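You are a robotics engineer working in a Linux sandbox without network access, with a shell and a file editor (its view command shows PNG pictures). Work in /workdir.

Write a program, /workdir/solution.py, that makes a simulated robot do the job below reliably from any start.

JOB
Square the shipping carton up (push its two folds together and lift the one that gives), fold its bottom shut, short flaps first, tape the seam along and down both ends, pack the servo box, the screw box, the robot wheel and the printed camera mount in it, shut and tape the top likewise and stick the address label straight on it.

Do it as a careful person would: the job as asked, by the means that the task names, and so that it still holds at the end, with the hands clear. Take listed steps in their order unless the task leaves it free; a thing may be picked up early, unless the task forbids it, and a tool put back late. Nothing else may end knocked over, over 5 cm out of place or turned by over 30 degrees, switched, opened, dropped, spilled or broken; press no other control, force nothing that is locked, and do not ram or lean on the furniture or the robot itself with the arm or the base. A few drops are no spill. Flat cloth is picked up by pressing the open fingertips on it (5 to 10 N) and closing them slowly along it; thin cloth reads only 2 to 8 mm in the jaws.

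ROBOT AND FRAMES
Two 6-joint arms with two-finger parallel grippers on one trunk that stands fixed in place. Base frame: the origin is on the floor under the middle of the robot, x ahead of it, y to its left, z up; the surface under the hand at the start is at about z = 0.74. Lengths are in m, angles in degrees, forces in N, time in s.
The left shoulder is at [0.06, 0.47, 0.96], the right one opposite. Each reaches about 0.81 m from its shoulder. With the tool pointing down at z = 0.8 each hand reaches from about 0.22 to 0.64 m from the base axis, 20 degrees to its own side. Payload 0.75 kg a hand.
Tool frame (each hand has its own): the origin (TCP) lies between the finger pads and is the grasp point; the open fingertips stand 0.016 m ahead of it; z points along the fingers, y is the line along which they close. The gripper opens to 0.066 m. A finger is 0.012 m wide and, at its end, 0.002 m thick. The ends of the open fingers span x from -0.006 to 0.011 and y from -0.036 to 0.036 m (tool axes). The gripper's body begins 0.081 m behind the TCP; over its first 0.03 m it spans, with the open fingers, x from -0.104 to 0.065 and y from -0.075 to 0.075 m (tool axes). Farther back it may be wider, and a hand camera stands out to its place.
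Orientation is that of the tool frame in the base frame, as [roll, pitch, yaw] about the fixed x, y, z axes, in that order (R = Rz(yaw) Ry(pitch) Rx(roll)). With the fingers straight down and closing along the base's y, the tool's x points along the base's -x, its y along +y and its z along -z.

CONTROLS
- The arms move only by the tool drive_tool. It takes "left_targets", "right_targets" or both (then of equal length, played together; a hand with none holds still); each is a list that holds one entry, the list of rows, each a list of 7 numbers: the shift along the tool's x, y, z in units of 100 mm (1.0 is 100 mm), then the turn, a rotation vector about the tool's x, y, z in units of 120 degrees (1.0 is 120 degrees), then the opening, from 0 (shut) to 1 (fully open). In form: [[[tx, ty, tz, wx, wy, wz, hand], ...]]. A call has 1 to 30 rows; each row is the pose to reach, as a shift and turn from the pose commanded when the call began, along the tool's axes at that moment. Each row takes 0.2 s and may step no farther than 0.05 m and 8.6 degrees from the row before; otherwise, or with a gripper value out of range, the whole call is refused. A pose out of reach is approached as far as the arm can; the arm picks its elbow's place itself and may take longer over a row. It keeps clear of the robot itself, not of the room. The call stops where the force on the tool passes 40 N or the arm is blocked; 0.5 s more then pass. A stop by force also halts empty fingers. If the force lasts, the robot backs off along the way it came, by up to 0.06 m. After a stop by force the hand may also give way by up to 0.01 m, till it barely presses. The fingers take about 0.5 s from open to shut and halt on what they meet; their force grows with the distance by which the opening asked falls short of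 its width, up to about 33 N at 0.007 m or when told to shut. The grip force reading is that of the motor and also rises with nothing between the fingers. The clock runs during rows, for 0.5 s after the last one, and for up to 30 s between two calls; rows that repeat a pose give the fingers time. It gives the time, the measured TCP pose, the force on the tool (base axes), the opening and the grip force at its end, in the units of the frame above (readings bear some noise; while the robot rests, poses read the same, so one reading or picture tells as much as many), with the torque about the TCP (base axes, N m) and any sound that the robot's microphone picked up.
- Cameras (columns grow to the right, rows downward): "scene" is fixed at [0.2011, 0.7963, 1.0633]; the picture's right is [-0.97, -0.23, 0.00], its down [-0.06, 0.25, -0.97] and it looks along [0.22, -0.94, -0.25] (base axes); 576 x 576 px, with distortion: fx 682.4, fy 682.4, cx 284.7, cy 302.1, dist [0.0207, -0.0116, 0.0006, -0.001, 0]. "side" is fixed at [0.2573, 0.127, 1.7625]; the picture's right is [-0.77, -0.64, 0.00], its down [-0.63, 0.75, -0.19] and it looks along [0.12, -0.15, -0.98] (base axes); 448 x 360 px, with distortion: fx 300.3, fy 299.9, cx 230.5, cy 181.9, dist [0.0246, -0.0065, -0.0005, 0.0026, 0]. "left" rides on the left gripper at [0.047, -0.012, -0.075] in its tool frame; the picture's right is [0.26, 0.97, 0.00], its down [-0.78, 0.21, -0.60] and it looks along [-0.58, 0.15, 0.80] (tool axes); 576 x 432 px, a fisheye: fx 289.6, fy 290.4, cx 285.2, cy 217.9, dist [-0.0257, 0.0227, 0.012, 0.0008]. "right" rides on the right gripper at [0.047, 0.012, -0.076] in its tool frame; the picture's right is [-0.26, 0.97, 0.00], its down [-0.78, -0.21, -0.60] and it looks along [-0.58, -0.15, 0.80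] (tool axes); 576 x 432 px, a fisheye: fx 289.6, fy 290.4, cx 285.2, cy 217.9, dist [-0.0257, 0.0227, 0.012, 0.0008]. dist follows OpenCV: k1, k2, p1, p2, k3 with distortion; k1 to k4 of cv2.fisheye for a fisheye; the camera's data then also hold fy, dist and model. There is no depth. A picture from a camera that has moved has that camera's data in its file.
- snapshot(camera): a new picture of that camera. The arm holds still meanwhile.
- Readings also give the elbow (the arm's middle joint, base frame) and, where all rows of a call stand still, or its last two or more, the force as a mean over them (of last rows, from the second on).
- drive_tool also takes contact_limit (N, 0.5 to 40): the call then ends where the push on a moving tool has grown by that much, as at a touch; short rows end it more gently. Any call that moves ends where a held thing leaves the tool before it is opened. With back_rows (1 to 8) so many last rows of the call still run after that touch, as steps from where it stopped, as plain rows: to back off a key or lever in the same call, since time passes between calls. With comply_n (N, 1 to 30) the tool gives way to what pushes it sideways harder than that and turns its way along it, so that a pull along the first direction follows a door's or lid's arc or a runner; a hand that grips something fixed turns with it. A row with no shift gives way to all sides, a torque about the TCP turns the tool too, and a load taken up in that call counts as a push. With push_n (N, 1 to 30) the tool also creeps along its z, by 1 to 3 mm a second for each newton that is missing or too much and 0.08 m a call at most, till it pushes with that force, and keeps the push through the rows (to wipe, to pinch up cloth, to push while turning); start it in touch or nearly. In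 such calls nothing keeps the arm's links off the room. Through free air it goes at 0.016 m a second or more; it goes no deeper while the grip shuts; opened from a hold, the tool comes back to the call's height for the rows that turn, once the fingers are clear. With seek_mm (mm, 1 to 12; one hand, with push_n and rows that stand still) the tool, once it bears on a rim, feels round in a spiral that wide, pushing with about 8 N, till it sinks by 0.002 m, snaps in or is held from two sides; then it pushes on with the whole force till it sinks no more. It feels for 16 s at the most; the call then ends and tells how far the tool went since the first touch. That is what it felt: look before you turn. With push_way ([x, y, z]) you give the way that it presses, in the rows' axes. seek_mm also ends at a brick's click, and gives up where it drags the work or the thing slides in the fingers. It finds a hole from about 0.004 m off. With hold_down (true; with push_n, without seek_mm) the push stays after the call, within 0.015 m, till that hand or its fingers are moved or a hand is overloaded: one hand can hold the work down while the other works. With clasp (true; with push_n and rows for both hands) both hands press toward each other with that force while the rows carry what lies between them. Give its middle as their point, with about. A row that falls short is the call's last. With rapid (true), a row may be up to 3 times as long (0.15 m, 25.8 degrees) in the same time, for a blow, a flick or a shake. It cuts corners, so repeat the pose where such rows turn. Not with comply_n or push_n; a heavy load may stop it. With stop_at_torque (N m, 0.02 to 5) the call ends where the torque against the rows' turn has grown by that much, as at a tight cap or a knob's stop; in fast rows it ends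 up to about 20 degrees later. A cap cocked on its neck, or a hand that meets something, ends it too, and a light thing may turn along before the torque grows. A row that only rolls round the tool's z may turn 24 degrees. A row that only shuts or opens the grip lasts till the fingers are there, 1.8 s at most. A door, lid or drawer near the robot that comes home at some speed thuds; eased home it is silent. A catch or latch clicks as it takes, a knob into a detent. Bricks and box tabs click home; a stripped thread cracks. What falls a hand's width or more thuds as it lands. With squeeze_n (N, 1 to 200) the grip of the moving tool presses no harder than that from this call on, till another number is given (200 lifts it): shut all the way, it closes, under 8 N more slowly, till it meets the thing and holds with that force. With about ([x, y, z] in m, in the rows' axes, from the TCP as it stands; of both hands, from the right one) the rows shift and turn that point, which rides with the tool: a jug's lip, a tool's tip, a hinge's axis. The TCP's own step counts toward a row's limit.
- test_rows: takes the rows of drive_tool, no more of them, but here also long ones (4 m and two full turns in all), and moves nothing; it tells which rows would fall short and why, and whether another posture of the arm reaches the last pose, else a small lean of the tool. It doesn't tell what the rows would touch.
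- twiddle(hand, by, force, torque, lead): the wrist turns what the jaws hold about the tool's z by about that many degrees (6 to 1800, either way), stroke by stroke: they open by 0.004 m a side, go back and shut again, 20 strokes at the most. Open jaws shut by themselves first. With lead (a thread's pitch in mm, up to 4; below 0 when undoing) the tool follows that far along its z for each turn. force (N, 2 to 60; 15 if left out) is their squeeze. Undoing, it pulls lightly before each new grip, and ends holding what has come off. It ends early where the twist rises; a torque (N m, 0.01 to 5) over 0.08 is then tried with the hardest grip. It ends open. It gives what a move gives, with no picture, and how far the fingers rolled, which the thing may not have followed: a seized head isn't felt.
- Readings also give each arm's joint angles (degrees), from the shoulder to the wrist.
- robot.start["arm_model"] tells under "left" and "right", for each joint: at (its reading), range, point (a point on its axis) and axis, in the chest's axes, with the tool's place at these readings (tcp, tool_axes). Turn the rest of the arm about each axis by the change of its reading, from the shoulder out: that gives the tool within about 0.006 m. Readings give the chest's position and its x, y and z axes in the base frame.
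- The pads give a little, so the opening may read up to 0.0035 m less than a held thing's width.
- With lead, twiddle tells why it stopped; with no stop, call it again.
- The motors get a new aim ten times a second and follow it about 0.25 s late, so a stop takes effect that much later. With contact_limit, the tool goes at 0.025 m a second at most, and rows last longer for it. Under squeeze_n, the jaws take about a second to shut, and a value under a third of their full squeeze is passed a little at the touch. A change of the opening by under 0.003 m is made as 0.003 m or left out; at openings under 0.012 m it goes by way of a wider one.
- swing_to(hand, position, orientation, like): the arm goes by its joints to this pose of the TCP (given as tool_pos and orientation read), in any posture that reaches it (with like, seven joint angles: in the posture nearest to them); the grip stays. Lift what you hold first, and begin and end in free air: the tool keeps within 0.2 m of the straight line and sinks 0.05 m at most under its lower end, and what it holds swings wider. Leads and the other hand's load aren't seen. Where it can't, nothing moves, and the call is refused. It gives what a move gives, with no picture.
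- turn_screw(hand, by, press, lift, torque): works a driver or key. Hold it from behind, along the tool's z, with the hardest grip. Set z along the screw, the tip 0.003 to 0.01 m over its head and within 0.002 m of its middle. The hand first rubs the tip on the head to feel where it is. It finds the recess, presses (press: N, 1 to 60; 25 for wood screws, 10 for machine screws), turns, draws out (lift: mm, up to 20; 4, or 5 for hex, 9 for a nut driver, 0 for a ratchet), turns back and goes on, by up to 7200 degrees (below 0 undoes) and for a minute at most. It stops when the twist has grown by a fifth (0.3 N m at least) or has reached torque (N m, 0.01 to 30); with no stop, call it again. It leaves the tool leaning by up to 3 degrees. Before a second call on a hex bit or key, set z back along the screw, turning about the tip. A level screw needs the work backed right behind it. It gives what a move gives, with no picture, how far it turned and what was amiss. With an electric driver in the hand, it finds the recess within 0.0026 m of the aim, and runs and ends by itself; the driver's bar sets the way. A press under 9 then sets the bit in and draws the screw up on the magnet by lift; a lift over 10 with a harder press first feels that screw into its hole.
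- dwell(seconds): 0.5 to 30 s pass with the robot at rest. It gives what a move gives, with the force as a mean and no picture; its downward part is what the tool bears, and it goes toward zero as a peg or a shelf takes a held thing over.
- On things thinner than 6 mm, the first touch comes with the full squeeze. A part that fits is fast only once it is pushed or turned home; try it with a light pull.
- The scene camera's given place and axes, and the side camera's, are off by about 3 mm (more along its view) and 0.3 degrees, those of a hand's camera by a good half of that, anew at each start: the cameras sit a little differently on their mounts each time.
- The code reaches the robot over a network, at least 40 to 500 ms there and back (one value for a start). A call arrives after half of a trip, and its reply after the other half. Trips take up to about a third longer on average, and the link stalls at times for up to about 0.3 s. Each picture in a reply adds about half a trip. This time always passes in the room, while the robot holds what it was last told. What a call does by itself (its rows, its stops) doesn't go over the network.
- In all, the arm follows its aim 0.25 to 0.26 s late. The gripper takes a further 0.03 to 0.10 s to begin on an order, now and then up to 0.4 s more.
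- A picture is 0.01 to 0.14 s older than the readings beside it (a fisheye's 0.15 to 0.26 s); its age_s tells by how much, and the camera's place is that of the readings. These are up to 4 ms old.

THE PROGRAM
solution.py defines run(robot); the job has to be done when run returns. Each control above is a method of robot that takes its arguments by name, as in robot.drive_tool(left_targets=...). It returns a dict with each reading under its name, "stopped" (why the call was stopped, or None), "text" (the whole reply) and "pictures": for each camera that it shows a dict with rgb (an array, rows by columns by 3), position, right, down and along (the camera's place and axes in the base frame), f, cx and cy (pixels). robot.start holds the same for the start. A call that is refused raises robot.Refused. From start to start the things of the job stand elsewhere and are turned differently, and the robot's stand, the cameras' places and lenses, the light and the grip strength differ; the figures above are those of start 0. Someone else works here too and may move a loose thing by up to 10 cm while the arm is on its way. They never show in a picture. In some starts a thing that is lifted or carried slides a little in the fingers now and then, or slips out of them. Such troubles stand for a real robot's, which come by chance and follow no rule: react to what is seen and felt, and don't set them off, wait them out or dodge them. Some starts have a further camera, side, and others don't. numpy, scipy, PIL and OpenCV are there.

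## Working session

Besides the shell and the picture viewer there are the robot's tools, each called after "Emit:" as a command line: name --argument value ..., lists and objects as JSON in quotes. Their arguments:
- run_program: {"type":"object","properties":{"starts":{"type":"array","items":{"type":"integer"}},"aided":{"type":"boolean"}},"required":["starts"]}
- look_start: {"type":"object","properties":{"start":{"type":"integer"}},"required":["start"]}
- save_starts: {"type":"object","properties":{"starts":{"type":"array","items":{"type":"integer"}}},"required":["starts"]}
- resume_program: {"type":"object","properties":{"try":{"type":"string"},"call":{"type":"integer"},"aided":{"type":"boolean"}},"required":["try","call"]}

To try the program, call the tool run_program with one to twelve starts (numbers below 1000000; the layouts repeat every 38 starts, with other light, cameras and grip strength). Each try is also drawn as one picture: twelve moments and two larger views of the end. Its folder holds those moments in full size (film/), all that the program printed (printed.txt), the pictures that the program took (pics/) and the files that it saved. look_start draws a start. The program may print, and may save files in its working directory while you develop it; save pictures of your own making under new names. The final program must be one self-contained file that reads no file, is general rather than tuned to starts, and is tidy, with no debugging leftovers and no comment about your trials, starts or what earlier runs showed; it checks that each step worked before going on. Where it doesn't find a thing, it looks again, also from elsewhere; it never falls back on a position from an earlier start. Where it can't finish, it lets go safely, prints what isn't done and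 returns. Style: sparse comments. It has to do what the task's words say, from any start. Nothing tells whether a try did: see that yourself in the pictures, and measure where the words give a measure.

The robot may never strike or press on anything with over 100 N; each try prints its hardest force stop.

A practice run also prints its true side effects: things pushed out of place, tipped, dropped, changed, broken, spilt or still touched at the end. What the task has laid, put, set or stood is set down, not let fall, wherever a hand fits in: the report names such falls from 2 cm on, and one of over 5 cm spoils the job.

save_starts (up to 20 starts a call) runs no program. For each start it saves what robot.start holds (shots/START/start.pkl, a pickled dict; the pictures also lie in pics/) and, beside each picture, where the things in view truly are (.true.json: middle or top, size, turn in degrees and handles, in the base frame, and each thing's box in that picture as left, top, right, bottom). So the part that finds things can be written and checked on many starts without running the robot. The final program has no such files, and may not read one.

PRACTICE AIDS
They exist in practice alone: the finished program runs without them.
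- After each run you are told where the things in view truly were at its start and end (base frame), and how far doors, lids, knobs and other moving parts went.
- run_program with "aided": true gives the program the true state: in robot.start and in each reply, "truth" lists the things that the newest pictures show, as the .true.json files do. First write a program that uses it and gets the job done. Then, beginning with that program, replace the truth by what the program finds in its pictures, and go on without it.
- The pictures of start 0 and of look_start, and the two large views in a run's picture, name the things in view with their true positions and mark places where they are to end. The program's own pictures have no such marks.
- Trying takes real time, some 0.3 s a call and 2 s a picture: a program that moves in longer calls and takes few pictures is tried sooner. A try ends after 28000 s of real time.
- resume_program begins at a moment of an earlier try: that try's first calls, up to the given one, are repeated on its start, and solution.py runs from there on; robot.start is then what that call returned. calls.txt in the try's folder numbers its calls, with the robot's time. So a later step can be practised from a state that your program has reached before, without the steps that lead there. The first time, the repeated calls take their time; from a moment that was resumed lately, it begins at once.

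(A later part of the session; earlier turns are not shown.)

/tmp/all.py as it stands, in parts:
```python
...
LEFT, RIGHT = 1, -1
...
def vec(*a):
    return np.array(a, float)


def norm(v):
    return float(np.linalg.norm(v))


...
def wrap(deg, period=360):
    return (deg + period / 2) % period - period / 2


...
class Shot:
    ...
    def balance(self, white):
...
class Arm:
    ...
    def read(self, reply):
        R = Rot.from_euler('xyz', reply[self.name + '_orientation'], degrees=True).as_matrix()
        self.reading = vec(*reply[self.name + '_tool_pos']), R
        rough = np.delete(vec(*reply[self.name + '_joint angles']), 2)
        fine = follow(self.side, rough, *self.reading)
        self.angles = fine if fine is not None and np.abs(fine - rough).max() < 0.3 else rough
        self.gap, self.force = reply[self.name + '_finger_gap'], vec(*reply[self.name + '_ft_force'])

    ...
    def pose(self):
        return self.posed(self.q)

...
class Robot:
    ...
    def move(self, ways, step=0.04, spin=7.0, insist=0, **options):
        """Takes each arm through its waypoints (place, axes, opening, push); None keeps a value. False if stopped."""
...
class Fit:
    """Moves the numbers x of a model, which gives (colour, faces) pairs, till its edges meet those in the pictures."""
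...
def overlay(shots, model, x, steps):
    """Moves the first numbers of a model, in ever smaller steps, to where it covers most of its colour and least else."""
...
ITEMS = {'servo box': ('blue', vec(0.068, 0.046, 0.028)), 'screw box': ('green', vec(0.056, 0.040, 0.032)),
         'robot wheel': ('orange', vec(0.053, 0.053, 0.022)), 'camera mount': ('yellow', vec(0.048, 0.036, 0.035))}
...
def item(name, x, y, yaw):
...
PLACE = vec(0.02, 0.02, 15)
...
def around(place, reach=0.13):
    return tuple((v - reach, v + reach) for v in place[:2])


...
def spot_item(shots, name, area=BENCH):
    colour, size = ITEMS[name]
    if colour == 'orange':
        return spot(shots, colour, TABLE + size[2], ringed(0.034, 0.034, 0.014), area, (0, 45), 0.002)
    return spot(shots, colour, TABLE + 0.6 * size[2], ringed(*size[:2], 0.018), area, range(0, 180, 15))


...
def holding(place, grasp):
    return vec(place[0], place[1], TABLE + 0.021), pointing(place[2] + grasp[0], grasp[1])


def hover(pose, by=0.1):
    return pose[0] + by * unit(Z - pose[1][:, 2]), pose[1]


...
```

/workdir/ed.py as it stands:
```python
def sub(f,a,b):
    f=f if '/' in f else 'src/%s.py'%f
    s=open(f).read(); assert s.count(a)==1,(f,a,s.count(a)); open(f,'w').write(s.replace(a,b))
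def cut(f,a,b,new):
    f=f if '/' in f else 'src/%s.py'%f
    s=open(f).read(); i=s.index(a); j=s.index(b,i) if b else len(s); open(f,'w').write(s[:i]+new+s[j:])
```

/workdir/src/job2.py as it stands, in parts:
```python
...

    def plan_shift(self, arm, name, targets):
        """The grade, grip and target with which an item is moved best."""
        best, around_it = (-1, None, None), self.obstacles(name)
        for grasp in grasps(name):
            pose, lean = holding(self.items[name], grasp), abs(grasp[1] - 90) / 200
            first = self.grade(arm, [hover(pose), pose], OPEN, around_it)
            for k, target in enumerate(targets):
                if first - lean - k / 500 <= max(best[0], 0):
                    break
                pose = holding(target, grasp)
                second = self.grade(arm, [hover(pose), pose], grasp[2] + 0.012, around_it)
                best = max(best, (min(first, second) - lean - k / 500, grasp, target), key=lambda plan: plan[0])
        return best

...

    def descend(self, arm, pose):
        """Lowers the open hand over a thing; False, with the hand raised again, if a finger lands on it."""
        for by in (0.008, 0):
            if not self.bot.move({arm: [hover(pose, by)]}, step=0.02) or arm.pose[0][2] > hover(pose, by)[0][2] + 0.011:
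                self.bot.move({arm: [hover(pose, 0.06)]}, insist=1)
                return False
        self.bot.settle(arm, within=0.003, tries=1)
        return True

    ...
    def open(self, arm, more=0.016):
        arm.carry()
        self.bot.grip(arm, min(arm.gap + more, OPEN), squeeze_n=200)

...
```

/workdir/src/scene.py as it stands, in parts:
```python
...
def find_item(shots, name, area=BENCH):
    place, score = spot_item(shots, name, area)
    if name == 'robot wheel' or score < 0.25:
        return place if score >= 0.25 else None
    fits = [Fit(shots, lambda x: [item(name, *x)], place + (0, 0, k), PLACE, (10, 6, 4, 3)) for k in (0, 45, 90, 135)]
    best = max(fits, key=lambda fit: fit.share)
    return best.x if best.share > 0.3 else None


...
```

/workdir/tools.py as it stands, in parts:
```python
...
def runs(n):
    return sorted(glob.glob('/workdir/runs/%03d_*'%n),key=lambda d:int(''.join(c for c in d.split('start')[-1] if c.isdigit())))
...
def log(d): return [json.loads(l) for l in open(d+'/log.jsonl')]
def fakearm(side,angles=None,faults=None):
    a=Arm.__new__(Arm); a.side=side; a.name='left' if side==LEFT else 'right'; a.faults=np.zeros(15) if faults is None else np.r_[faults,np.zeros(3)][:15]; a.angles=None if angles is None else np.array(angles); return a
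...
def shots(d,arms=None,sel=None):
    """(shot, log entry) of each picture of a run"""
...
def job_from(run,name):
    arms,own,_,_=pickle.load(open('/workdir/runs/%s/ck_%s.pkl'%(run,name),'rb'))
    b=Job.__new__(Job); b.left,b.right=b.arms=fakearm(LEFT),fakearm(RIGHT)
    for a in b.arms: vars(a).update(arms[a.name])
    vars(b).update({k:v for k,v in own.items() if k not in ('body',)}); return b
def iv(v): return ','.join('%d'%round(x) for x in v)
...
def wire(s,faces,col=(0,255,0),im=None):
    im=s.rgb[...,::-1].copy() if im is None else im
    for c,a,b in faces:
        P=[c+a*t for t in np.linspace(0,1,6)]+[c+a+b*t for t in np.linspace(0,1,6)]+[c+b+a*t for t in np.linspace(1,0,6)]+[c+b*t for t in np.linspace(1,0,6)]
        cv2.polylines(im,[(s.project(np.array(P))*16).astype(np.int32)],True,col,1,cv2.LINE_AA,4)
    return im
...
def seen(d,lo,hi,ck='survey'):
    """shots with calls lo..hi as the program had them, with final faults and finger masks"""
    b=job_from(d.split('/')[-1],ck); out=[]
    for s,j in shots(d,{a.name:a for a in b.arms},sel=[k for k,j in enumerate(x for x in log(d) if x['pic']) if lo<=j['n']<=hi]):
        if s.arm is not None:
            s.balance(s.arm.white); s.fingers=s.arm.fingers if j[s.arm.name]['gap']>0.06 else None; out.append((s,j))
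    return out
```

Emit:
run_program --starts '[45,75,3]' --aided true

```text
start 45: the program ran to its end; ended at 348 s after 209 calls; force stops 0; side effects: none; picture: runs/079_start45/film.png
truly, at the start (base frame, m): shipping carton middle [0.399, -0.148, 0.742], turned -68.0 degrees; servo box middle [0.302, 0.04, 0.754], turned 161.0 degrees; shipping carton inside top [0.357, -0.164, 0.818], turned -68.0 degrees; screw box middle [0.402, 0.144, 0.756], turned -20.0 degrees; robot wheel middle [0.409, 0.03, 0.751], turned 21.0 degrees; printed camera mount middle [0.565, 0.007, 0.757], turned -36.0 degrees; address label middle [0.559, 0.131, 0.815], turned -65.0 degrees; shipping carton back wall middle [0.454, -0.287, 0.751], turned to 178.0 degrees (shut 90.0, open 0.0); shipping carton back bottom flap middle [0.372, -0.32, 0.751], turned to 0.0 degrees (shut 90.0, open 0.0); shipping carton right bottom flap middle [0.387, -0.346, 0.744], turned to -0.0 degrees (shut 90.0, open 0.0); shipping carton back top flap middle [0.537, -0.254, 0.751], turned to 0.0 degrees (shut 90.0, open 0.0); shipping carton right top flap middle [0.544, -0.283, 0.744], turned to -0.0 degrees (shut 90.0, open 0.0); red tape gun middle [0.417, -0.477, 0.769], turned 11.0 degrees; shipping carton left wall middle [0.387, -0.12, 0.748], turned to 2.0 degrees (shut 90.0, open 0.0); shipping carton left top flap middle [0.466, -0.088, 0.748], turned to 0.0 degrees (shut 90.0, open 0.0); leaflet middle [0.725, -0.276, 0.873], turned -80.0 degrees
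truly, at the end (base frame, m): shipping carton middle [0.399, -0.148, 0.742], turned -68.0 degrees; servo box middle [0.275, 0.184, 0.754], turned 0.0 degrees; shipping carton inside top [0.357, -0.164, 0.818], turned -68.0 degrees; screw box middle [0.417, 0.205, 0.756], turned -179.0 degrees; robot wheel middle [0.458, 0.122, 0.751], turned -23.0 degrees; printed camera mount middle [0.538, 0.052, 0.757], turned -76.0 degrees; address label middle [0.559, 0.131, 0.815], turned -65.0 degrees; shipping carton front bottom flap middle [0.316, -0.181, 0.742], turned to 0.0 degrees (shut 90.0, open 0.0); shipping carton left bottom flap middle [0.309, -0.151, 0.748], turned to 0.0 degrees (shut 90.0, open 0.0); shipping carton left wall middle [0.387, -0.12, 0.748], turned to 2.0 degrees (shut 90.0, open 0.0); shipping carton back bottom flap middle [0.372, -0.32, 0.751], turned to 0.0 degrees (shut 90.0, open 0.0); shipping carton left top flap middle [0.466, -0.088, 0.748], turned to 0.0 degrees (shut 90.0, open 0.0); shipping carton right bottom flap middle [0.387, -0.346, 0.744], turned to -0.0 degrees (shut 90.0, open 0.0); shipping carton back wall middle [0.454, -0.287, 0.751], turned to 178.0 degrees (shut 90.0, open 0.0); shipping carton front top flap middle [0.481, -0.115, 0.742], turned to 0.0 degrees (shut 90.0, open 0.0); shipping carton back top flap middle [0.537, -0.254, 0.751], turned to 0.0 degrees (shut 90.0, open 0.0)
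truly, parts that move: shipping carton back wall turns from 90 (shut) to 0 (open) degrees: 178 at the start, 178 to 178 on the way, 178 at the end; shipping carton back bottom flap turns from 90 (shut) to 0 (open) degrees: 0 at the start, 0 to 0 on the way, 0 at the end; shipping carton right bottom flap turns from 90 (shut) to 0 (open) degrees: -0 at the start, -0 to -0 on the way, -0 at the end; shipping carton back top flap turns from 90 (shut) to 0 (open) degrees: 0 at the start, 0 to 0 on the way, 0 at the end; shipping carton right top flap turns from 90 (shut) to 0 (open) degrees: -0 at the start, -0 to -0 on the way, -0 at the end; shipping carton left wall turns from 90 (shut) to 0 (open) degrees: 2 at the start, 2 to 2 on the way, 2 at the end; shipping carton left top flap turns from 90 (shut) to 0 (open) degrees: 0 at the start, 0 to 0 on the way, 0 at the end; shipping carton left bottom flap turns from 90 (shut) to 0 (open) degrees: 0 at the start, 0 to 0 on the way, 0 at the end
FAILED Failed('the camera mount is out of reach')

start 75: the program ran to its end; ended at 1437 s after 962 calls; force stops 0; side effects: none; picture: runs/079_start75/film.png
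truly, at the start (base frame, m): shipping carton middle [0.357, -0.115, 0.742], turned -5.0 degrees; servo box middle [0.377, 0.258, 0.754], turned -72.0 degrees; shipping carton inside top [0.354, -0.159, 0.818], turned -5.0 degrees; screw box middle [0.447, 0.077, 0.756], turned -142.0 degrees; robot wheel middle [0.323, 0.144, 0.751], turned 136.0 degrees; printed camera mount middle [0.493, 0.268, 0.757], turned -96.0 degrees; address label middle [0.552, 0.118, 0.815], turned -73.0 degrees; shipping carton left bottom flap middle [0.32, -0.197, 0.748], turned to 0.0 degrees (shut 90.0, open 0.0); shipping carton left wall middle [0.327, -0.112, 0.748], turned to 2.0 degrees (shut 90.0, open 0.0); label feeder middle [0.577, 0.126, 0.777], turned -73.0 degrees; shipping carton front bottom flap middle [0.35, -0.203, 0.742], turned to 0.0 degrees (shut 90.0, open 0.0); shipping carton left top flap middle [0.334, -0.028, 0.748], turned to 0.0 degrees (shut 90.0, open 0.0); shipping carton front top flap middle [0.364, -0.026, 0.742], turned to 0.0 degrees (shut 90.0, open 0.0); shipping carton back bottom flap middle [0.5, -0.215, 0.751], turned to 0.0 degrees (shut 90.0, open 0.0); shipping carton back wall middle [0.507, -0.127, 0.751], turned to 178.0 degrees (shut 90.0, open 0.0); shipping carton back top flap middle [0.514, -0.038, 0.751], turned to 0.0 degrees (shut 90.0, open 0.0)
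truly, at the end (base frame, m): shipping carton middle [0.417, -0.141, 0.792], turned -98.0 degrees; shipping carton inside top [0.341, -0.13, 0.748], turned -98.0 degrees; screw box middle [0.375, -0.152, 0.762], turned -99.0 degrees; robot wheel middle [0.38, -0.089, 0.758], turned -127.0 degrees; printed camera mount middle [0.309, -0.087, 0.765], turned -5.0 degrees; address label middle [0.311, -0.124, 0.845], turned 173.0 degrees; shipping carton right top flap middle [0.333, -0.195, 0.837], turned to 93.5 degrees (shut 90.0, open 0.0); shipping carton right wall middle [0.326, -0.232, 0.792], turned to 92.3 degrees (shut 90.0, open 0.0); shipping carton front top flap middle [0.379, -0.135, 0.843], turned to 90.3 degrees (shut 90.0, open 0.0); shipping carton back top flap middle [0.303, -0.118, 0.843], turned to 90.2 degrees (shut 90.0, open 0.0); red tape gun middle [0.426, -0.383, 0.769], turned 24.0 degrees; shipping carton back wall middle [0.265, -0.113, 0.792], turned to 87.7 degrees (shut 90.0, open 0.0); shipping carton left top flap middle [0.349, -0.058, 0.839], turned to 90.4 degrees (shut 90.0, open 0.0); shipping carton front bottom flap middle [0.379, -0.135, 0.742], turned to 90.0 degrees (shut 90.0, open 0.0); shipping carton back bottom flap middle [0.303, -0.118, 0.742], turned to 90.0 degrees (shut 90.0, open 0.0); shipping carton left wall middle [0.356, -0.021, 0.792], turned to 92.3 degrees (shut 90.0, open 0.0)
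truly, parts that move: shipping carton left bottom flap turns from 90 (shut) to 0 (open) degrees: 0 at the start, 0 to 156.3 on the way, 89.7 at the end; shipping carton left wall turns from 90 (shut) to 0 (open) degrees: 2 at the start, 2 to 135 on the way, 92.3 at the end; shipping carton front bottom flap turns from 90 (shut) to 0 (open) degrees: 0 at the start, 0 to 90.3 on the way, 90 at the end; shipping carton left top flap turns from 90 (shut) to 0 (open) degrees: 0 at the start, 0 to 155.1 on the way, 90.4 at the end; shipping carton front top flap turns from 90 (shut) to 0 (open) degrees: 0 at the start, -72.6 to 90.4 on the way, 90.3 at the end; shipping carton back bottom flap turns from 90 (shut) to 0 (open) degrees: 0 at the start, -11.7 to 90.5 on the way, 90 at the end; shipping carton back wall turns from 90 (shut) to 0 (open) degrees: 178 at the start, 45 to 178 on the way, 87.7 at the end; shipping carton back top flap turns from 90 (shut) to 0 (open) degrees: 0 at the start, -61 to 90.4 on the way, 90.2 at the end

start 3: the program ran to its end; ended at 1501 s after 901 calls; force stops 4, the hardest at 48 N; side effects: none; picture: runs/079_start3/film.png
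truly, at the start (base frame, m): servo box middle [0.302, 0.055, 0.754], turned -160.0 degrees; shipping carton inside top [0.415, -0.084, 0.818], turned -109.0 degrees; screw box middle [0.322, 0.291, 0.756], turned -98.0 degrees; robot wheel middle [0.372, 0.178, 0.751], turned -68.0 degrees; printed camera mount middle [0.438, 0.083, 0.757], turned 93.0 degrees; address label middle [0.496, 0.291, 0.815], turned -86.0 degrees; shipping carton front bottom flap middle [0.373, -0.069, 0.742], turned to 0.0 degrees (shut 90.0, open 0.0); shipping carton left bottom flap middle [0.387, -0.042, 0.748], turned to 0.0 degrees (shut 90.0, open 0.0); shipping carton back bottom flap middle [0.324, -0.211, 0.751], turned to 0.0 degrees (shut 90.0, open 0.0); shipping carton right bottom flap middle [0.318, -0.24, 0.744], turned to -0.0 degrees (shut 90.0, open 0.0); shipping carton left wall middle [0.467, -0.07, 0.748], turned to 2.0 degrees (shut 90.0, open 0.0); shipping carton back wall middle [0.408, -0.24, 0.751], turned to 178.0 degrees (shut 90.0, open 0.0); shipping carton right wall middle [0.398, -0.268, 0.744], turned to 2.0 degrees (shut 90.0, open 0.0); shipping carton left top flap middle [0.547, -0.098, 0.748], turned to 0.0 degrees (shut 90.0, open 0.0); shipping carton front top flap middle [0.541, -0.128, 0.742], turned to 0.0 degrees (shut 90.0, open 0.0); shipping carton back top flap middle [0.492, -0.269, 0.751], turned to -0.0 degrees (shut 90.0, open 0.0)
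truly, at the end (base frame, m): shipping carton middle [0.323, -0.063, 0.792], turned 80.0 degrees; servo box middle [0.435, -0.068, 0.76], turned 79.0 degrees; shipping carton inside top [0.398, -0.077, 0.748], turned 80.0 degrees; screw box middle [0.376, -0.014, 0.775], turned 74.0 degrees; robot wheel middle [0.36, -0.114, 0.758], turned -153.0 degrees; printed camera mount middle [0.429, -0.12, 0.765], turned -11.0 degrees; address label middle [0.496, 0.291, 0.815], turned -86.0 degrees; shipping carton front top flap middle [0.302, -0.06, 0.875], turned to -32.4 degrees (shut 90.0, open 0.0); shipping carton left top flap middle [0.385, -0.141, 0.841], turned to 86.8 degrees (shut 90.0, open 0.0); shipping carton back top flap middle [0.497, -0.089, 0.874], turned to -35.8 degrees (shut 90.0, open 0.0); shipping carton left wall middle [0.38, -0.179, 0.792], turned to 87.5 degrees (shut 90.0, open 0.0); shipping carton right top flap middle [0.413, -0.005, 0.852], turned to 70.6 degrees (shut 90.0, open 0.0); shipping carton back wall middle [0.475, -0.085, 0.793], turned to 92.5 degrees (shut 90.0, open 0.0); shipping carton left bottom flap middle [0.385, -0.141, 0.746], turned to 89.7 degrees (shut 90.0, open 0.0); label feeder middle [0.522, 0.293, 0.777], turned -86.0 degrees; shipping carton front bottom flap middle [0.36, -0.07, 0.742], turned to 90.0 degrees (shut 90.0, open 0.0)
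truly, parts that move: shipping carton front bottom flap turns from 90 (shut) to 0 (open) degrees: 0 at the start, 0 to 90.3 on the way, 90 at the end; shipping carton left bottom flap turns from 90 (shut) to 0 (open) degrees: 0 at the start, 0 to 152.8 on the way, 89.7 at the end; shipping carton back bottom flap turns from 90 (shut) to 0 (open) degrees: 0 at the start, -8 to 90.4 on the way, 90 at the end; shipping carton right bottom flap turns from 90 (shut) to 0 (open) degrees: -0 at the start, -0 to 158.4 on the way, 89.7 at the end; shipping carton left wall turns from 90 (shut) to 0 (open) degrees: 2 at the start, 2 to 135 on the way, 87.5 at the end; shipping carton back wall turns from 90 (shut) to 0 (open) degrees: 178 at the start, 45 to 178 on the way, 92.5 at the end; shipping carton right wall turns from 90 (shut) to 0 (open) degrees: 2 at the start, 2 to 135 on the way, 87.5 at the end; shipping carton left top flap turns from 90 (shut) to 0 (open) degrees: 0 at the start, 0 to 149.6 on the way, 86.8 at the end
FAILED Failed('the right hand cannot reach [0.44 0.01 0.96]')
```

```bash
cd /workdir; cat s.sh sm.py | head -40; echo; cat runs/079_start45/say.txt | cut -c1-170
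```

```text
#!/bin/bash
# s.sh RUN START [from-mark] : compact say.txt
f=/workdir/runs/$(printf %03d $1)_start$2/say.txt
if [ -n "$3" ]; then sed -n "/MARK $3\$/,\$p" $f; else cat $f; fi | sed 's/share //; s/ lbf=90//; s/ rbf=90//; s/ bbf=90//; s/ fbf=90//' | awk '{ if ($3=="~") {$1="";$2="";$3=""; printf "%s;", $0; t=1} else {if (t) print ""; t=0; print} }' | tr -s ' ' | cut -c1-${W:-260}
import sys,re,glob,collections
from tools import runs
for d in runs(int(sys.argv[1])):
    out=[]; c=collections.Counter()
    for l in open(d+'/say.txt'):
        w=l.split()
        if len(w)<3: continue
        if w[2]=='MARK':
            out.append(w[3]+'@'+w[0]+''.join(' %s%d'%(k,v) for k,v in c.items() if v>{'tape':2,'crease':2,'fold_long':1,'fold_short':1,'lower':4,'bend':1,'STOP':1,'pick':99}.get(k,0))); c.clear()
        elif w[2] in ('tape','crease','fold_long','fold_short','STOP','SHORT','lower','bend','NO','drag','nudge','search'): c[w[2]]+=1
        elif w[2]=='FAILED': out.append(str(dict(c))+' '+' '.join(w)[:260]); c.clear()
        elif w[2]=='smooth_label': out.append(' '.join(w[5:8]))
    print(d.split('start')[-1]+':',', '.join(o for o in out if ' ' in o or o.startswith('label')))

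19 #14 MARK survey
42 #25 pick l servo True (0, 90) 300,39,161 304,39,795
54 #31 shift l servo True (0, 90) 275,180,0 275,184,754
76 #45 pick l screw True (0, 90) 400,143,159 402,145,794
90 #52 shift l screw True (0, 90) 415,200,0 417,205,756
104 #64 pick l robot True (0, 90) 406,28,45 409,30,795
114 #70 shift l robot True (0, 90) 455,120,0 458,122,751
132 #79 search
132 #79 pick r camer False (270, 42) 565,4,144 565,7,757
132 #79 shift r camer False (270, 42) 565,4,144 565,7,757
147 #87 search
147 #87 pick r camer False (270, 42) 565,5,145 565,7,757
147 #87 shift r camer False (270, 42) 565,5,145 565,7,757
161 #95 search
161 #95 pick r camer False (270, 42) 565,4,145 565,7,757
161 #95 shift r camer False (270, 42) 565,4,145 565,7,757
176 #104 search
176 #104 pick r camer False (270, 42) 565,5,144 565,7,757
176 #104 shift r camer False (270, 42) 565,5,144 565,7,757
191 #113 search
191 #113 pick r camer False (270, 42) 565,4,144 565,7,757
191 #113 shift r camer False (270, 42) 565,4,144 565,7,757
195 #115 pick r camer False (270, 42) 556,-3,86 565,7,757
195 #115 shift r camer False (270, 42) 556,-3,86 565,7,757
215 #122 search
215 #122 nudge
215 #122 FAILED Failed('the camera mount is out of reach')
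215 #122 MARK failed_square
257 #151 fit 397,-150,-68,2 share 0.98 (399,-148,742 -68) lw=2
257 #151 FAILED Failed('the camera mount is out of reach')
302 #180 fit 397,-150,-68,2 share 0.98 (399,-148,742 -68) lw=2
302 #180 FAILED Failed('the camera mount is out of reach')
347 #209 fit 397,-150,-68,2 share 0.97 (399,-148,742 -68) lw=2
347 #209 FAILED Failed('the camera mount is out of reach')
```

```bash
cd /workdir && cat > t23.py <<'EOF'
from tools import *
d='runs/079_start45'
S=seen(d,71,122)
name='camera mount'; ims=[]
for s,j in S:
    p,sc=spot_item([s],name,around((0.565,0.007)))
    fits=[Fit([s], lambda x: [item(name, *x)], p + (0, 0, k), PLACE, (10, 6, 4, 3)) for k in (0, 45, 90, 135)]
    b=max(fits,key=lambda f:f.share)
    print(j['n'],s.arm.name,iv(p*(1000,1000,1)),'%.2f'%sc,iv(b.x*(1000,1000,1)),'%.2f'%b.share)
    if len(ims)<3: ims.append(wire(s,item(name,0.565,0.007,-36)[1]))
cv2.imwrite('v/a.png',cv2.resize(np.hstack(ims),None,fx=.8,fy=.8))
EOF
python3 t23.py
```

```text
73 right 555,-9,150 0.59 556,-2,139 0.32
75 right 552,-12,150 0.51 557,-10,150 0.19
77 left 558,9,135 0.59 564,3,143 0.78
78 right 558,-3,135 0.66 566,4,143 0.76
81 right 555,-9,150 0.59 555,-3,140 0.37
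83 right 552,-12,150 0.50 558,-10,150 0.21
85 left 558,9,135 0.59 564,4,143 0.78
86 right 558,-3,135 0.65 566,4,144 0.80
89 right 552,-9,135 0.59 551,-8,138 0.30
91 right 549,-18,150 0.52 542,-18,146 0.19
93 left 558,9,150 0.59 564,4,144 0.81
94 right 558,-3,135 0.65 566,4,143 0.78
97 right 555,-9,150 0.60 564,5,149 0.67
100 right 552,-15,150 0.53 555,-12,197 0.19
102 left 558,9,135 0.60 564,4,143 0.78
103 right 558,-3,135 0.65 567,4,144 0.78
106 right 555,-9,150 0.59 555,-3,139 0.33
109 right 552,-12,150 0.51 556,-11,152 0.26
111 left 558,9,135 0.60 564,4,144 0.76
112 right 558,-3,135 0.65 566,4,144 0.82
115 right 552,-9,135 0.59 566,4,137 0.66
120 left 531,48,105 0.65 538,45,106 0.55
121 right 528,42,105 0.61 537,50,104 0.74
```

View /workdir/v/a.png

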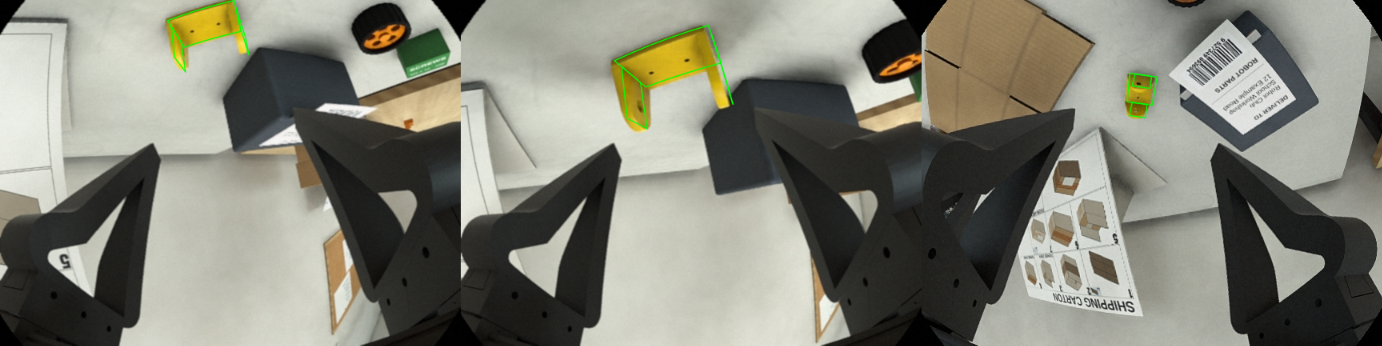

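```bash
cd /workdir && cat > t24.py <<'EOF'
from tools import *
import pickle,time
D=[]
for d in runs(71)+runs(79):
    try: b=job_from(d.split('/')[-1],'survey')
    except Exception as e: continue
    L=[j for j in log(d) if j['pic']]; sel={}
    for k,j in enumerate(L):
        n=j['pic'][0]
        if n not in('left','right') or j['n']<15 or j[n]['gap']<0.06: continue
        a=fakearm(LEFT if n=='left' else RIGHT,j[n]['angles'],j[n]['faults']); p,R=a.pose
        for t in j['truth'] or []:
            nm=t['name'].replace('printed ','')
            if nm in ITEMS and t['centre'][2]<0.7585 and norm(p-np.array(t['centre']))<0.125 and norm((p+R[:,2]*0.05-np.array(t['centre']))[:2])<0.04: sel[k]=(nm,vec(*t['centre'][:2],t['yaw']))
    for (s,j),k in zip(shots(d,{a.name:a for a in b.arms},sel=list(sel)),sorted(sel)):
        s.balance(s.arm.white); s.fingers=s.arm.fingers; nm,tr=sel[k]
        if nm=='robot wheel': continue
        dip=np.degrees(np.arcsin(-s.arm.pose[1][2,2])) if 0 else 0
        model=lambda *x: item(nm,*x)
        place,sc=spot_item([s],nm,around(tr))
        t0=time.time()
        old=max((Fit([s], lambda x: [item(nm, *x)], place + (0, 0, k), PLACE, (10, 6, 4, 3)) for k in (0, 45, 90, 135)),key=lambda f:f.share)
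        t1=time.time()
        new=max((Fit([s], lambda x: [item(nm, *x)], overlay([s],model,place+(0,0,k),(0.007,0.007,12)), PLACE, (10, 6, 4, 3)) for k in (0, 45, 90, 135)),key=lambda f:f.share)
        t2=time.time()
        e=lambda f:(norm(f.x[:2]-tr[:2])*1000,abs(wrap(f.x[2]-tr[2],180)),f.share)
        D.append((d[-9:],j['n'],nm,*e(old),*e(new),t1-t0,t2-t1))
A=np.array([r[3:] for r in D]); print(len(A),np.percentile(A,[50,90,100],axis=0).round(2))
for r in D:
    if r[3]>6 or r[6]>6 or r[4]>8 or r[7]>8 or r[8]<0.4: print(r[:3],np.round(r[3:9],2))
EOF
python3 t24.py
```

```text
Traceback (most recent call last):
  File "/workdir/t24.py", line 24, in <module>
    new=max((Fit([s], lambda x: [item(nm, *x)], overlay([s],model,place+(0,0,k),(0.007,0.007,12)), PLACE, (10, 6, 4, 3)) for k in (0, 45, 90, 135)),key=lambda f:f.share)
  File "/workdir/t24.py", line 24, in <genexpr>
    new=max((Fit([s], lambda x: [item(nm, *x)], overlay([s],model,place+(0,0,k),(0.007,0.007,12)), PLACE, (10, 6, 4, 3)) for k in (0, 45, 90, 135)),key=lambda f:f.share)
                                                ~~~~~~~^^^^^^^^^^^^^^^^^^^^^^^^^^^^^^^^^^^^^^^^^^
  File "/tmp/all.py", line 678, in overlay
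    worths = [((2 * shot.colour(model(x)[0]) - 1) * (1 - (0 if shot.fingers is None else shot.fingers)))[::4, ::4] for shot in shots]
                                ~~~~~^^^
  File "/workdir/t24.py", line 19, in <lambda>
    model=lambda *x: item(nm,*x)
                     ~~~~^^^^^^^
TypeError: item() missing 2 required positional arguments: 'y' and 'yaw'
```

```bash
cd /workdir && sed -i 's/model=lambda \*x: item(nm,\*x)/model=lambda x: item(nm,*x)/' t24.py && python3 t24.py
```

```text
100 [[ 5.11  0.44  0.88  4.54  0.43  0.91  0.03  0.04]
 [14.29  5.32  0.95 10.    1.19  0.95  0.03  0.05]
 [33.97 89.96  0.96 13.4   8.77  0.96  0.03  0.05]]
('1_start41', 420, 'servo box') [7.31 1.42 0.7  7.36 1.66 0.72]
('1_start45', 59, 'camera mount') [16.63  6.83  0.27  1.74  1.02  0.73]
('1_start60', 429, 'servo box') [7.11 0.04 0.95 7.11 0.04 0.95]
('1_start60', 443, 'servo box') [6.22 0.29 0.64 6.23 0.29 0.66]
('1_start75', 16, 'servo box') [10.18  0.88  0.96 10.18  0.88  0.96]
('1_start75', 27, 'screw box') [10.71  1.13  0.92 10.71  1.15  0.92]
('79_start3', 17, 'servo box') [6.61 0.22 0.91 6.62 0.2  0.91]
('79_start3', 19, 'servo box') [6.82 0.17 0.64 6.82 0.17 0.64]
('79_start3', 35, 'camera mount') [6.25 0.45 0.7  6.25 0.46 0.68]
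('79_start3', 432, 'servo box') [6.37 0.9  0.95 6.37 0.9  0.95]
('79_start3', 454, 'servo box') [7.62 0.38 0.62 7.62 0.38 0.62]
('79_start3', 457, 'servo box') [8.07 0.23 0.48 8.07 0.22 0.48]
('79_start3', 502, 'screw box') [9.03 0.32 0.44 5.74 0.44 0.95]
('79_start3', 517, 'screw box') [14.79 89.96  0.47  5.64  0.36  0.95]
('79_start3', 533, 'screw box') [14.93 89.94  0.48  5.95  0.2   0.88]
('79_start3', 549, 'screw box') [8.73 0.18 0.48 6.67 0.17 0.87]
('79_start3', 697, 'camera mount') [7.16 0.75 0.51 7.3  0.34 0.51]
('79_start3', 714, 'camera mount') [7.25 0.33 0.7  7.26 0.39 0.7 ]
('79_start3', 718, 'camera mount') [7.18 0.17 0.49 7.32 0.2  0.49]
('9_start45', 73, 'camera mount') [12.69  4.8   0.32  1.39  1.87  0.75]
('9_start45', 75, 'camera mount') [18.41  6.13  0.19  4.64  8.77  0.44]
('9_start45', 81, 'camera mount') [14.24  4.2   0.37  0.97  0.74  0.67]
('9_start45', 83, 'camera mount') [18.36  5.94  0.21  5.21  7.32  0.48]
('9_start45', 89, 'camera mount') [20.56  5.84  0.3   2.22  2.1   0.78]
('9_start45', 91, 'camera mount') [33.97  1.51  0.19  3.27  0.77  0.54]
('9_start45', 100, 'camera mount') [21.77 53.26  0.19  2.86  2.44  0.55]
('9_start45', 106, 'camera mount') [14.    5.26  0.33  1.01  1.69  0.77]
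('9_start45', 109, 'camera mount') [20.23  8.38  0.26  3.03  0.98  0.59]
('9_start75', 17, 'servo box') [11.12  1.12  0.94 11.12  1.1   0.94]
('9_start75', 21, 'servo box') [7.98 0.82 0.96 7.98 0.82 0.96]
('9_start75', 35, 'screw box') [10.77  1.05  0.9  10.78  1.09  0.9 ]
('9_start75', 37, 'screw box') [10.2   1.25  0.8  10.19  1.23  0.8 ]
('9_start75', 461, 'servo box') [12.53  0.9   0.96 12.53  0.89  0.96]
('9_start75', 464, 'servo box') [11.71  0.68  0.95 11.71  0.68  0.95]
('9_start75', 481, 'servo box') [8.96 0.06 0.92 8.96 0.05 0.92]
('9_start75', 484, 'servo box') [11.03  0.01  0.46  9.19  0.    0.6 ]
('9_start75', 512, 'screw box') [10.16  1.18  0.95 10.16  1.18  0.95]
('9_start75', 515, 'screw box') [9.67 1.15 0.94 9.67 1.15 0.94]
('9_start75', 534, 'screw box') [9.56 0.06 0.92 9.54 0.06 0.92]
('9_start75', 538, 'screw box') [9.98 0.54 0.91 9.98 0.54 0.91]
('9_start75', 617, 'camera mount') [13.41  0.25  0.78 13.4   0.49  0.8 ]
('9_start75', 621, 'camera mount') [14.71  9.21  0.43 12.69  0.23  0.66]
('9_start75', 640, 'camera mount') [9.42 0.32 0.76 9.36 0.06 0.74]
('9_start75', 644, 'camera mount') [8.61 0.33 0.47 9.26 0.9  0.48]
```

```bash
cd /workdir && python3 - <<'EOF'
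from ed import *
sub('scene', "    fits = [Fit(shots, lambda x: [item(name, *x)], place + (0, 0, k), PLACE, (10, 6, 4, 3)) for k in (0, 45, 90, 135)]\n    best = max(fits, key=lambda fit: fit.share)",
 "    guesses = [overlay(shots, lambda x: item(name, *x), place + (0, 0, k), (0.007, 0.007, 12)) for k in (0, 45, 90, 135)]\n    best = max((Fit(shots, lambda x: [item(name, *x)], guess, PLACE, (10, 6, 4, 3)) for guess in guesses), key=lambda fit: fit.share)")
EOF
python3 sm.py 79 | grep -v '^45'; W=190 ./s.sh 79 3 upright
```

```text
3: square@134 drag1, folded@285 STOP3 crease4, {'lower': 2, 'STOP': 4} 933 #593 FAILED Failed('the screw box could not be packed'), {'fold_short': 1, 'crease': 6} 1346 #821 FAILED Failed('the short flaps do not stay down'), {'crease': 4} 1468 #877 FAILED Failed('the right hand cannot reach [0.44 0.01 0.96]') line 2200, in new line 1570, in crease line 490, in travel line 486, in route, {} 1485 #889 FAILED Failed('the right hand cannot reach [0.44 0.01 0.96]') line 2200, in new line 1570, in crease line 490, in travel line 486, in route, {} 1501 #901 FAILED Failed('the right hand cannot reach [0.44 0.01 0.96]') line 2200, in new line 1570, in crease line 490, in travel line 486, in route
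75: square@205 search1 drag3, folded@320 STOP4, -2,-30,2 yaw 1, label@1424
572 #398 MARK upright
595 #412 fit 381,-134,-83,92,-34,1,-22,3 0.88 (311,-147,792 97) btf=-25 ftf=-32 lw=88
618 #426 fit 380,-133,-84,94,-33,1,-37,3 0.85 (312,-146,792 97) btf=-36 ftf=-33 lw=88
618 #426 spread (312,-146,792 97) btf=-36 ftf=-33 lw=88
646 #443 pick l servo True (0, 90) 275,161,-1 282,160,795
655 #448 shift l servo True (0, 90) 275,55,60 280,55,754
660 #451 fit 381,-133,-84,93,-33,1,-37,2 0.81 (312,-146,792 97) btf=-36 ftf=-33 lw=88
676 #462 pick r servo True (0, 90) 272,56,60 280,57,798
689 #471 lower servo box True 1,-1,-1 381,-133,-84,93,-33,1,-37,2 (312,-146,792 97) btf=-36 lw=88
697 #476 fit 380,-133,-84,94,-33,2,-37,3 0.86 (312,-146,792 97) btf=-36 ftf=-33 lw=88
697 #476 spread (312,-146,792 97) btf=-36 ftf=-33 lw=88
706 #479 spread (312,-146,792 97) btf=-36 ftf=-33 lw=88
723 #489 STOP stopped in row 2 (left hand): the force on the tool passed its limit at 40 N (the readings
724 #490 pick l screw False (90, 90) 318,299,82 322,291,756
724 #490 shift l screw False (90, 90) 318,299,82 322,291,756
730 #493 fit 380,-133,-84,94,-33,2,-37,2 0.82 (312,-146,792 97) btf=-36 ftf=-33 lw=88
730 #493 spread (312,-146,792 97) btf=-36 ftf=-33 lw=88
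754 #504 STOP stopped in row 2 (left hand): the force on the tool passed its limit at 40 N (the readings
755 #505 pick l screw False (90, 90) 318,301,82 322,291,756
755 #505 shift l screw False (90, 90) 318,301,82 322,291,756
761 #508 fit 380,-133,-84,94,-33,1,-37,3 0.82 (312,-146,792 97) btf=-36 ftf=-33 lw=88
761 #508 spread (312,-146,792 97) btf=-36 ftf=-33 lw=88
786 #519 STOP stopped in row 2 (left hand): the force on the tool passed its limit at 48 N (the readings
787 #520 pick l screw False (90, 90) 318,301,82 323,291,756
787 #520 shift l screw False (90, 90) 318,301,82 323,291,756
793 #523 fit 380,-133,-84,94,-33,1,-37,3 0.83 (312,-146,792 97) btf=-36 ftf=-33 lw=88
793 #523 spread (312,-146,792 97) btf=-36 ftf=-33 lw=88
818 #535 STOP stopped in row 2 (left hand): the force on the tool passed its limit at 48 N (the readings
819 #536 pick l screw False (90, 90) 319,301,82 323,291,756
819 #536 shift l screw False (90, 90) 319,301,82 323,291,756
825 #539 fit 380,-133,-84,94,-33,1,-37,2 0.84 (312,-146,792 97) btf=-36 ftf=-33 lw=88
825 #539 spread (312,-146,792 97) btf=-36 ftf=-33 lw=88
855 #554 pick l screw True (90, 90) 318,298,82 327,297,809
871 #560 shift l screw True (90, 90) 275,55,0 282,52,768
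877 #563 fit 380,-133,-84,94,-33,2,-37,3 0.78 (312,-146,792 97) btf=-36 ftf=-33 lw=88
886 #566 pick r screw False (180, 90) 271,62,-90 282,52,768
886 #566 spread (312,-146,792 97) btf=-36 ftf=-33
911 #579 pick r screw True (180, 90) 278,66,-91 285,53,810
924 #588 lower screw box True -2,1,-2 380,-133,-84,94,-33,2,-37,3 (312,-146,792 97) ftf=-33 lw=88
933 #593 fit 380,-134,-84,93,-33,2,-37,3 0.88 (312,-146,792 97) btf=-36 ftf=-33 lw=88
933 #593 FAILED Failed('the screw box could not be packed')
933 #593 MARK failed_packed
973 #622 fit 380,-133,-84,94,-33,1,-37,3 0.84 (312,-146,792 97) btf=-36 ftf=-33 lw=88
973 #622 spread (312,-146,792 97) btf=-36 ftf=-33 lw=88
981 #625 spread (312,-146,792 97) btf=-36 ftf=-33 lw=88
1001 #633 pick l robot False (60, 90) 346,112,45 354,114,751
1001 #633 shift l robot False (60, 90) 346,112,45 354,114,751
1007 #636 fit 380,-133,-84,94,-33,1,-37,3 0.83 (312,-146,792 97) btf=-36 ftf=-33 lw=88
1007 #636 spread (312,-146,792 97) btf=-36 ftf=-33 lw=88
1034 #651 pick l robot True (60, 90) 346,114,45 354,112,794
1043 #656 shift l robot True (60, 90) 275,55,0 281,54,751
1048 #659 fit 379,-133,-84,94,-33,1,-36,3 0.78 (312,-146,792 97) btf=-36 ftf=-33 lw=88
1066 #672 pick r robot True (120, 90) 275,53,0 278,55,795
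1077 #681 lower robot wheel True -1,0,-1 379,-133,-84,94,-33,1,-36,3 (310,-146,792 96) ftf=-33 lw=88
1083 #686 fit 374,-136,-87,93,-33,0,-36,3 0.83 (305,-146,792 94) btf=-36 ftf=-33 lw=88
1083 #686 spread (305,-146,792 94) btf=-36 ftf=-33 lw=88
1089 #689 spread (305,-146,792 94) btf=-36 ftf=-33 lw=88
1110 #702 pick l camer True (90, 90) 393,260,91 403,259,799
1126 #708 shift l camer True (90, 90) 275,55,0 281,51,757
1132 #711 fit 373,-136,-87,93,-33,0,-37,3 0.83 (305,-146,792 94) btf=-36 ftf=-33 lw=88
1150 #725 pick r camer True (90, 90) 274,53,0 281,53,801
1161 #734 lower camera mount True 0,0,-1 373,-136,-87,93,-33,0,-37,3 (305,-146,792 94) btf=-36 lw=88
1167 #739 fit 374,-136,-87,93,-33,0,-36,3 0.85 (305,-146,792 94) btf=-36 ftf=-33 lw=88
1167 #739 spread (305,-146,792 94) btf=-36 ftf=-33 lw=88
1173 #742 MARK packed
1195 #756 fold_short (304,-144,792 94) btf=-36 ftf=-33 ltf=64 lw=88 rtf=63
1199 #759 fit 373,-134,-87,93,-33,64,-36,66 0.89 (304,-144,792 94) btf=-36 ftf=-33 ltf=64 lw=88 rtf=63
1218 #767 crease (306,-138,792 92) btf=-36 ftf=-33 ltf=87 lw=88 rtf=63
1237 #774 crease (306,-134,792 91) btf=-36 ftf=-33 ltf=87 rtf=70
1240 #777 fit 375,-130,-90,93,-33,88,-36,72 0.90 (306,-134,792 91) btf=-36 ftf=-33 ltf=87 lw=88 rtf=70
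1263 #785 crease (308,-125,792 89) btf=-36 ftf=-33 ltf=87 rtf=70
1266 #788 fit 377,-123,-92,93,-33,89,-36,74 0.91 (308,-125,792 89) btf=-36 ftf=-33 ltf=87 lw=88 rtf=70
1289 #796 crease (309,-115,792 87) btf=-36 ftf=-33 ltf=87 rtf=70
1292 #799 fit 378,-115,-93,93,-33,88,-36,73 0.92 (309,-115,792 87) btf=-36 ftf=-33 ltf=87 lw=88 rtf=70
1316 #807 crease (311,-103,792 85) btf=-36 ftf=-32 ltf=87 rtf=70
1319 #810 fit 380,-106,-95,93,-33,88,-36,73 0.91 (311,-103,792 85) btf=-36 ftf=-32 ltf=87 lw=88 rtf=70
1343 #818 crease (313,-93,792 84) btf=-36 ftf=-32 ltf=87 rtf=71
1346 #821 fit 382,-99,-97,92,-33,89,-36,72 0.86 (313,-93,792 84) btf=-36 ftf=-32 ltf=87 lw=88 rtf=71
1346 #821 FAILED Failed('the short flaps do not stay down')
1346 #821 MARK failed_folded2
1362 #832 fit 382,-99,-97,93,-33,88,-36,74 0.94 (313,-93,792 84) btf=-36 ftf=-32 ltf=87 lw=88 rtf=71
1381 #840 crease (314,-87,792 82) btf=-36 ftf=-32 ltf=87 rtf=71
1384 #843 fit 383,-95,-98,93,-32,88,-37,73 0.93 (314,-87,792 82) btf=-36 ftf=-32 ltf=87 lw=88 rtf=71
1407 #851 crease (316,-80,792 81) btf=-36 ftf=-32 ltf=87 rtf=71
1410 #854 fit 385,-89,-99,93,-33,89,-36,72 0.89 (316,-80,792 81) btf=-36 ftf=-32 ltf=87 lw=88 rtf=71
1434 #862 crease (319,-71,792 80) btf=-36 ftf=-32 ltf=87 rtf=71
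1438 #865 fit 389,-82,-100,92,-33,91,-35,72 0.82 (319,-71,792 80) btf=-36 ftf=-32 ltf=87 lw=88 rtf=71
1461 #873 crease (323,-63,792 80) btf=-36 ftf=-32 ltf=87 rtf=71
1465 #876 fit 392,-74,-100,92,-33,90,-35,72 0.85 (323,-63,792 80) btf=-36 ftf=-32 ltf=87 lw=88 rtf=71
1468 #877 FAILED Failed('the right hand cannot reach [0.44 0.01 0.96]') line 2200, in new line 1570, in crease line 490, in travel line 486, in route
1481 #888 fit 392,-75,-100,92,-33,90,-35,72 0.86 (323,-63,792 80) btf=-36 ftf=-32 ltf=87 lw=88 rtf=71
1485 #889 FAILED Failed('the right hand cannot reach [0.44 0.01 0.96]') line 2200, in new line 1570, in crease line 490, in travel line 486, in route
1498 #900 fit 393,-75,-100,92,-33,90,-35,72 0.83 (323,-63,792 80) btf=-36 ftf=-32 ltf=87 lw=88 rtf=71
1501 #901 FAILED Failed('the right hand cannot reach [0.44 0.01 0.96]') line 2200, in new line 1570, in crease line 490, in travel line 486, in route
```

```bash
cd /workdir && python3 - <<'EOF'
from ed import *
sub('job2' if 'def plan_shift' in open('src/job2.py').read() else 'job1', "pose, lean = holding(self.items[name], grasp), abs(grasp[1] - 90) / 200", "pose, lean = holding(self.items[name], grasp), abs(grasp[1] - 90) / 200 + 0.3 * (grasp[2] > 0.055)")
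sub('job2' if 'def descend' in open('src/job2.py').read() else 'job1', "for by in (0.008, 0):\n            if not self.bot.move({arm: [hover(pose, by)]}, step=0.02) or arm.pose[0][2] > hover(pose, by)[0][2] + 0.011:",
 "for by in (0.014, 0.006, 0):\n            if not self.bot.move({arm: [hover(pose, by)]}, step=0.02) or arm.pose[0][2] > hover(pose, by)[0][2] + 0.009:")
EOF
cat t5.py; cat lay2.py | head -30; sed -n 56,61p tools.py
```

```text
from lay2 import *
ims=[]
SEL=[int(k) for k in sys.argv[1:]] or range(38)
for i in SEL:
    b=bench(i,Job); b.choose_site(); t=time.time(); moves=[]
    def shift(arm,name,grasp,target): gr=b.grade(arm,[hover(holding(b.items[name],grasp)),holding(b.items[name],grasp)],min(grasp[2]+0.02,OPEN),b.obstacles(name)); b.items[name]=target; moves.append(arm.name[0]+("%.1f,%d"%(gr,grasp[1]))*int(gr<0.5)); len(SEL)<3 and print(name,target)
    b.bot=type('B',(),dict(travel=lambda s,p,*a:None,settle=lambda *a:None,move=lambda s,w,**k:setattr(b,'path',list(w.values())[0])))()
    def search(name): p=b.path; b.items[name]=b.items[name]+np.r_[0.06*unit(p[1][0]-p[0][0])[:2],20]; moves.append('n')
    b.search=search; b.shift=shift; b.rest=lambda *a:None
    g=b.flat
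    try:
        g=b.choose_flat(); b.make_room(g,[g] if (g==b.flat).all() else b.plan_drag(g)[0]); res=""
    except Failed as e: res=str(e)
    print(i,''.join(m for m in moves),res[:14],end='| ')
    ims.append(draw(b,[(solid(*g,(0.36,0.25,0.01),0.075),(200,0,0)),(solid(*b.site,(0.21,0.15,0.01)),(200,0,200))]))
mont(ims,'v/a.png',4,1.0,list(SEL))
from t3 import *
def draw(b,extra=(),size=(300,420),S=330):
    im=np.full((size[0]//1-100,size[1],3),235,np.uint8)
    def P(p): return (int((0.45-p[1])*S),int((0.75-p[0])*S))
    def box(c,a,h,col,t=1):
        pts=[P(c+a@(vec(sx,sy,0)*h)) for sx,sy in ((1,1),(1,-1),(-1,-1),(-1,1))]; cv2.polylines(im,[np.array(pts)],True,col,t)
    cv2.line(im,P((b.front,0.45)),P((b.front,-0.8)),(150,150,150)); cv2.line(im,P((0.2,b.end)),P((0.75,b.end)),(150,150,150))
    cv2.line(im,P((0.2,0)),P((0.75,0)),(215,215,215))
    for s in b.fixtures(): box(*s,(0,0,200))
    for s in b.loose(): box(*s,(0,130,0))
    box(*solid(*b.flat,(0.36,0.25,0.01),0.075),(30,90,150))
    for s,col in extra: box(*s,col)
    return im
if __name__=='__main__':
    mont([draw(bench(i)) for i in range(38)],'v/a.png',5,1,list(range(38)))
def job_from(run,name):
    arms,own,_,_=pickle.load(open('/workdir/runs/%s/ck_%s.pkl'%(run,name),'rb'))
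    b=Job.__new__(Job); b.left,b.right=b.arms=fakearm(LEFT),fakearm(RIGHT)
    for a in b.arms: vars(a).update(arms[a.name])
    vars(b).update({k:v for k,v in own.items() if k not in ('body',)}); return b
def iv(v): return ','.join('%d'%round(x) for x in v)
```

```bash
cd /workdir && cat t3.py | head -30; (time python3 t5.py) 2>&1 | tail -5
```

```text
import os; os.environ['PARTS']='ALL'
from tools import *
import time
LAY=pickle.load(open('layouts.pkl','rb'))
def bench(i,cls=None):
    r=LAY[i]; b=(cls or Bench).__new__(cls or Bench); b.left,b.right=b.arms=fakearm(LEFT),fakearm(RIGHT)
    b.tube=np.r_[r['flat'],0]; b.box=None; b.label=r['address label']; b.items={n:r[n] for n in ITEMS}
    C=b.flat[:2]+0.255*heading(b.flat[2])[:2]
    b.gun=r.get('red tape gun',vec(0.46,flat_print(b.flat)[:,1].min()-0.09,5)); b.front,b.end=r.get('rims',(0.225 if min(p[0] for p in b.items.values())<0.315 else 0.275,max(0.24,max(p[1] for p in b.items.values())+0.06)))
    return b
if __name__=='__main__':
  for i in range(38):
    b=bench(i); t=time.time(); b.choose_site()
    try: p=b.choose_flat()
    except Failed: print(i,'none',b.site); continue
    print(i,b.site[:2].round(3),b.flat.round(2),'->',p.round(2) if (p!=b.flat).any() else 'ok',b.opening(p,0.6),'%.1f'%(time.time()-t))
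0 ll | 1 ll | 2 ll | 3 ll | 4 l | 5 llrl | 6 ll | 7 lllr | 8 llrl | 9 l | 10 l | 11 l | 12 ll | 13 l | 14 l | 15 l | 16 ll0.3,42 | 17 l | 18 l | 19 ll | 20 ll | 21 ll | 22 ll | 23 l | 24  there is no ro| 25 l | 26 ll | 27 ll | 28 lrl | 29 ll | 30 ll | 31 ll | 32 l | 33 ll | 34 ll | 35 l | 36 lr | 37 lll | 
real	0m36.844s
user	0m36.642s
sys	0m0.048s
```

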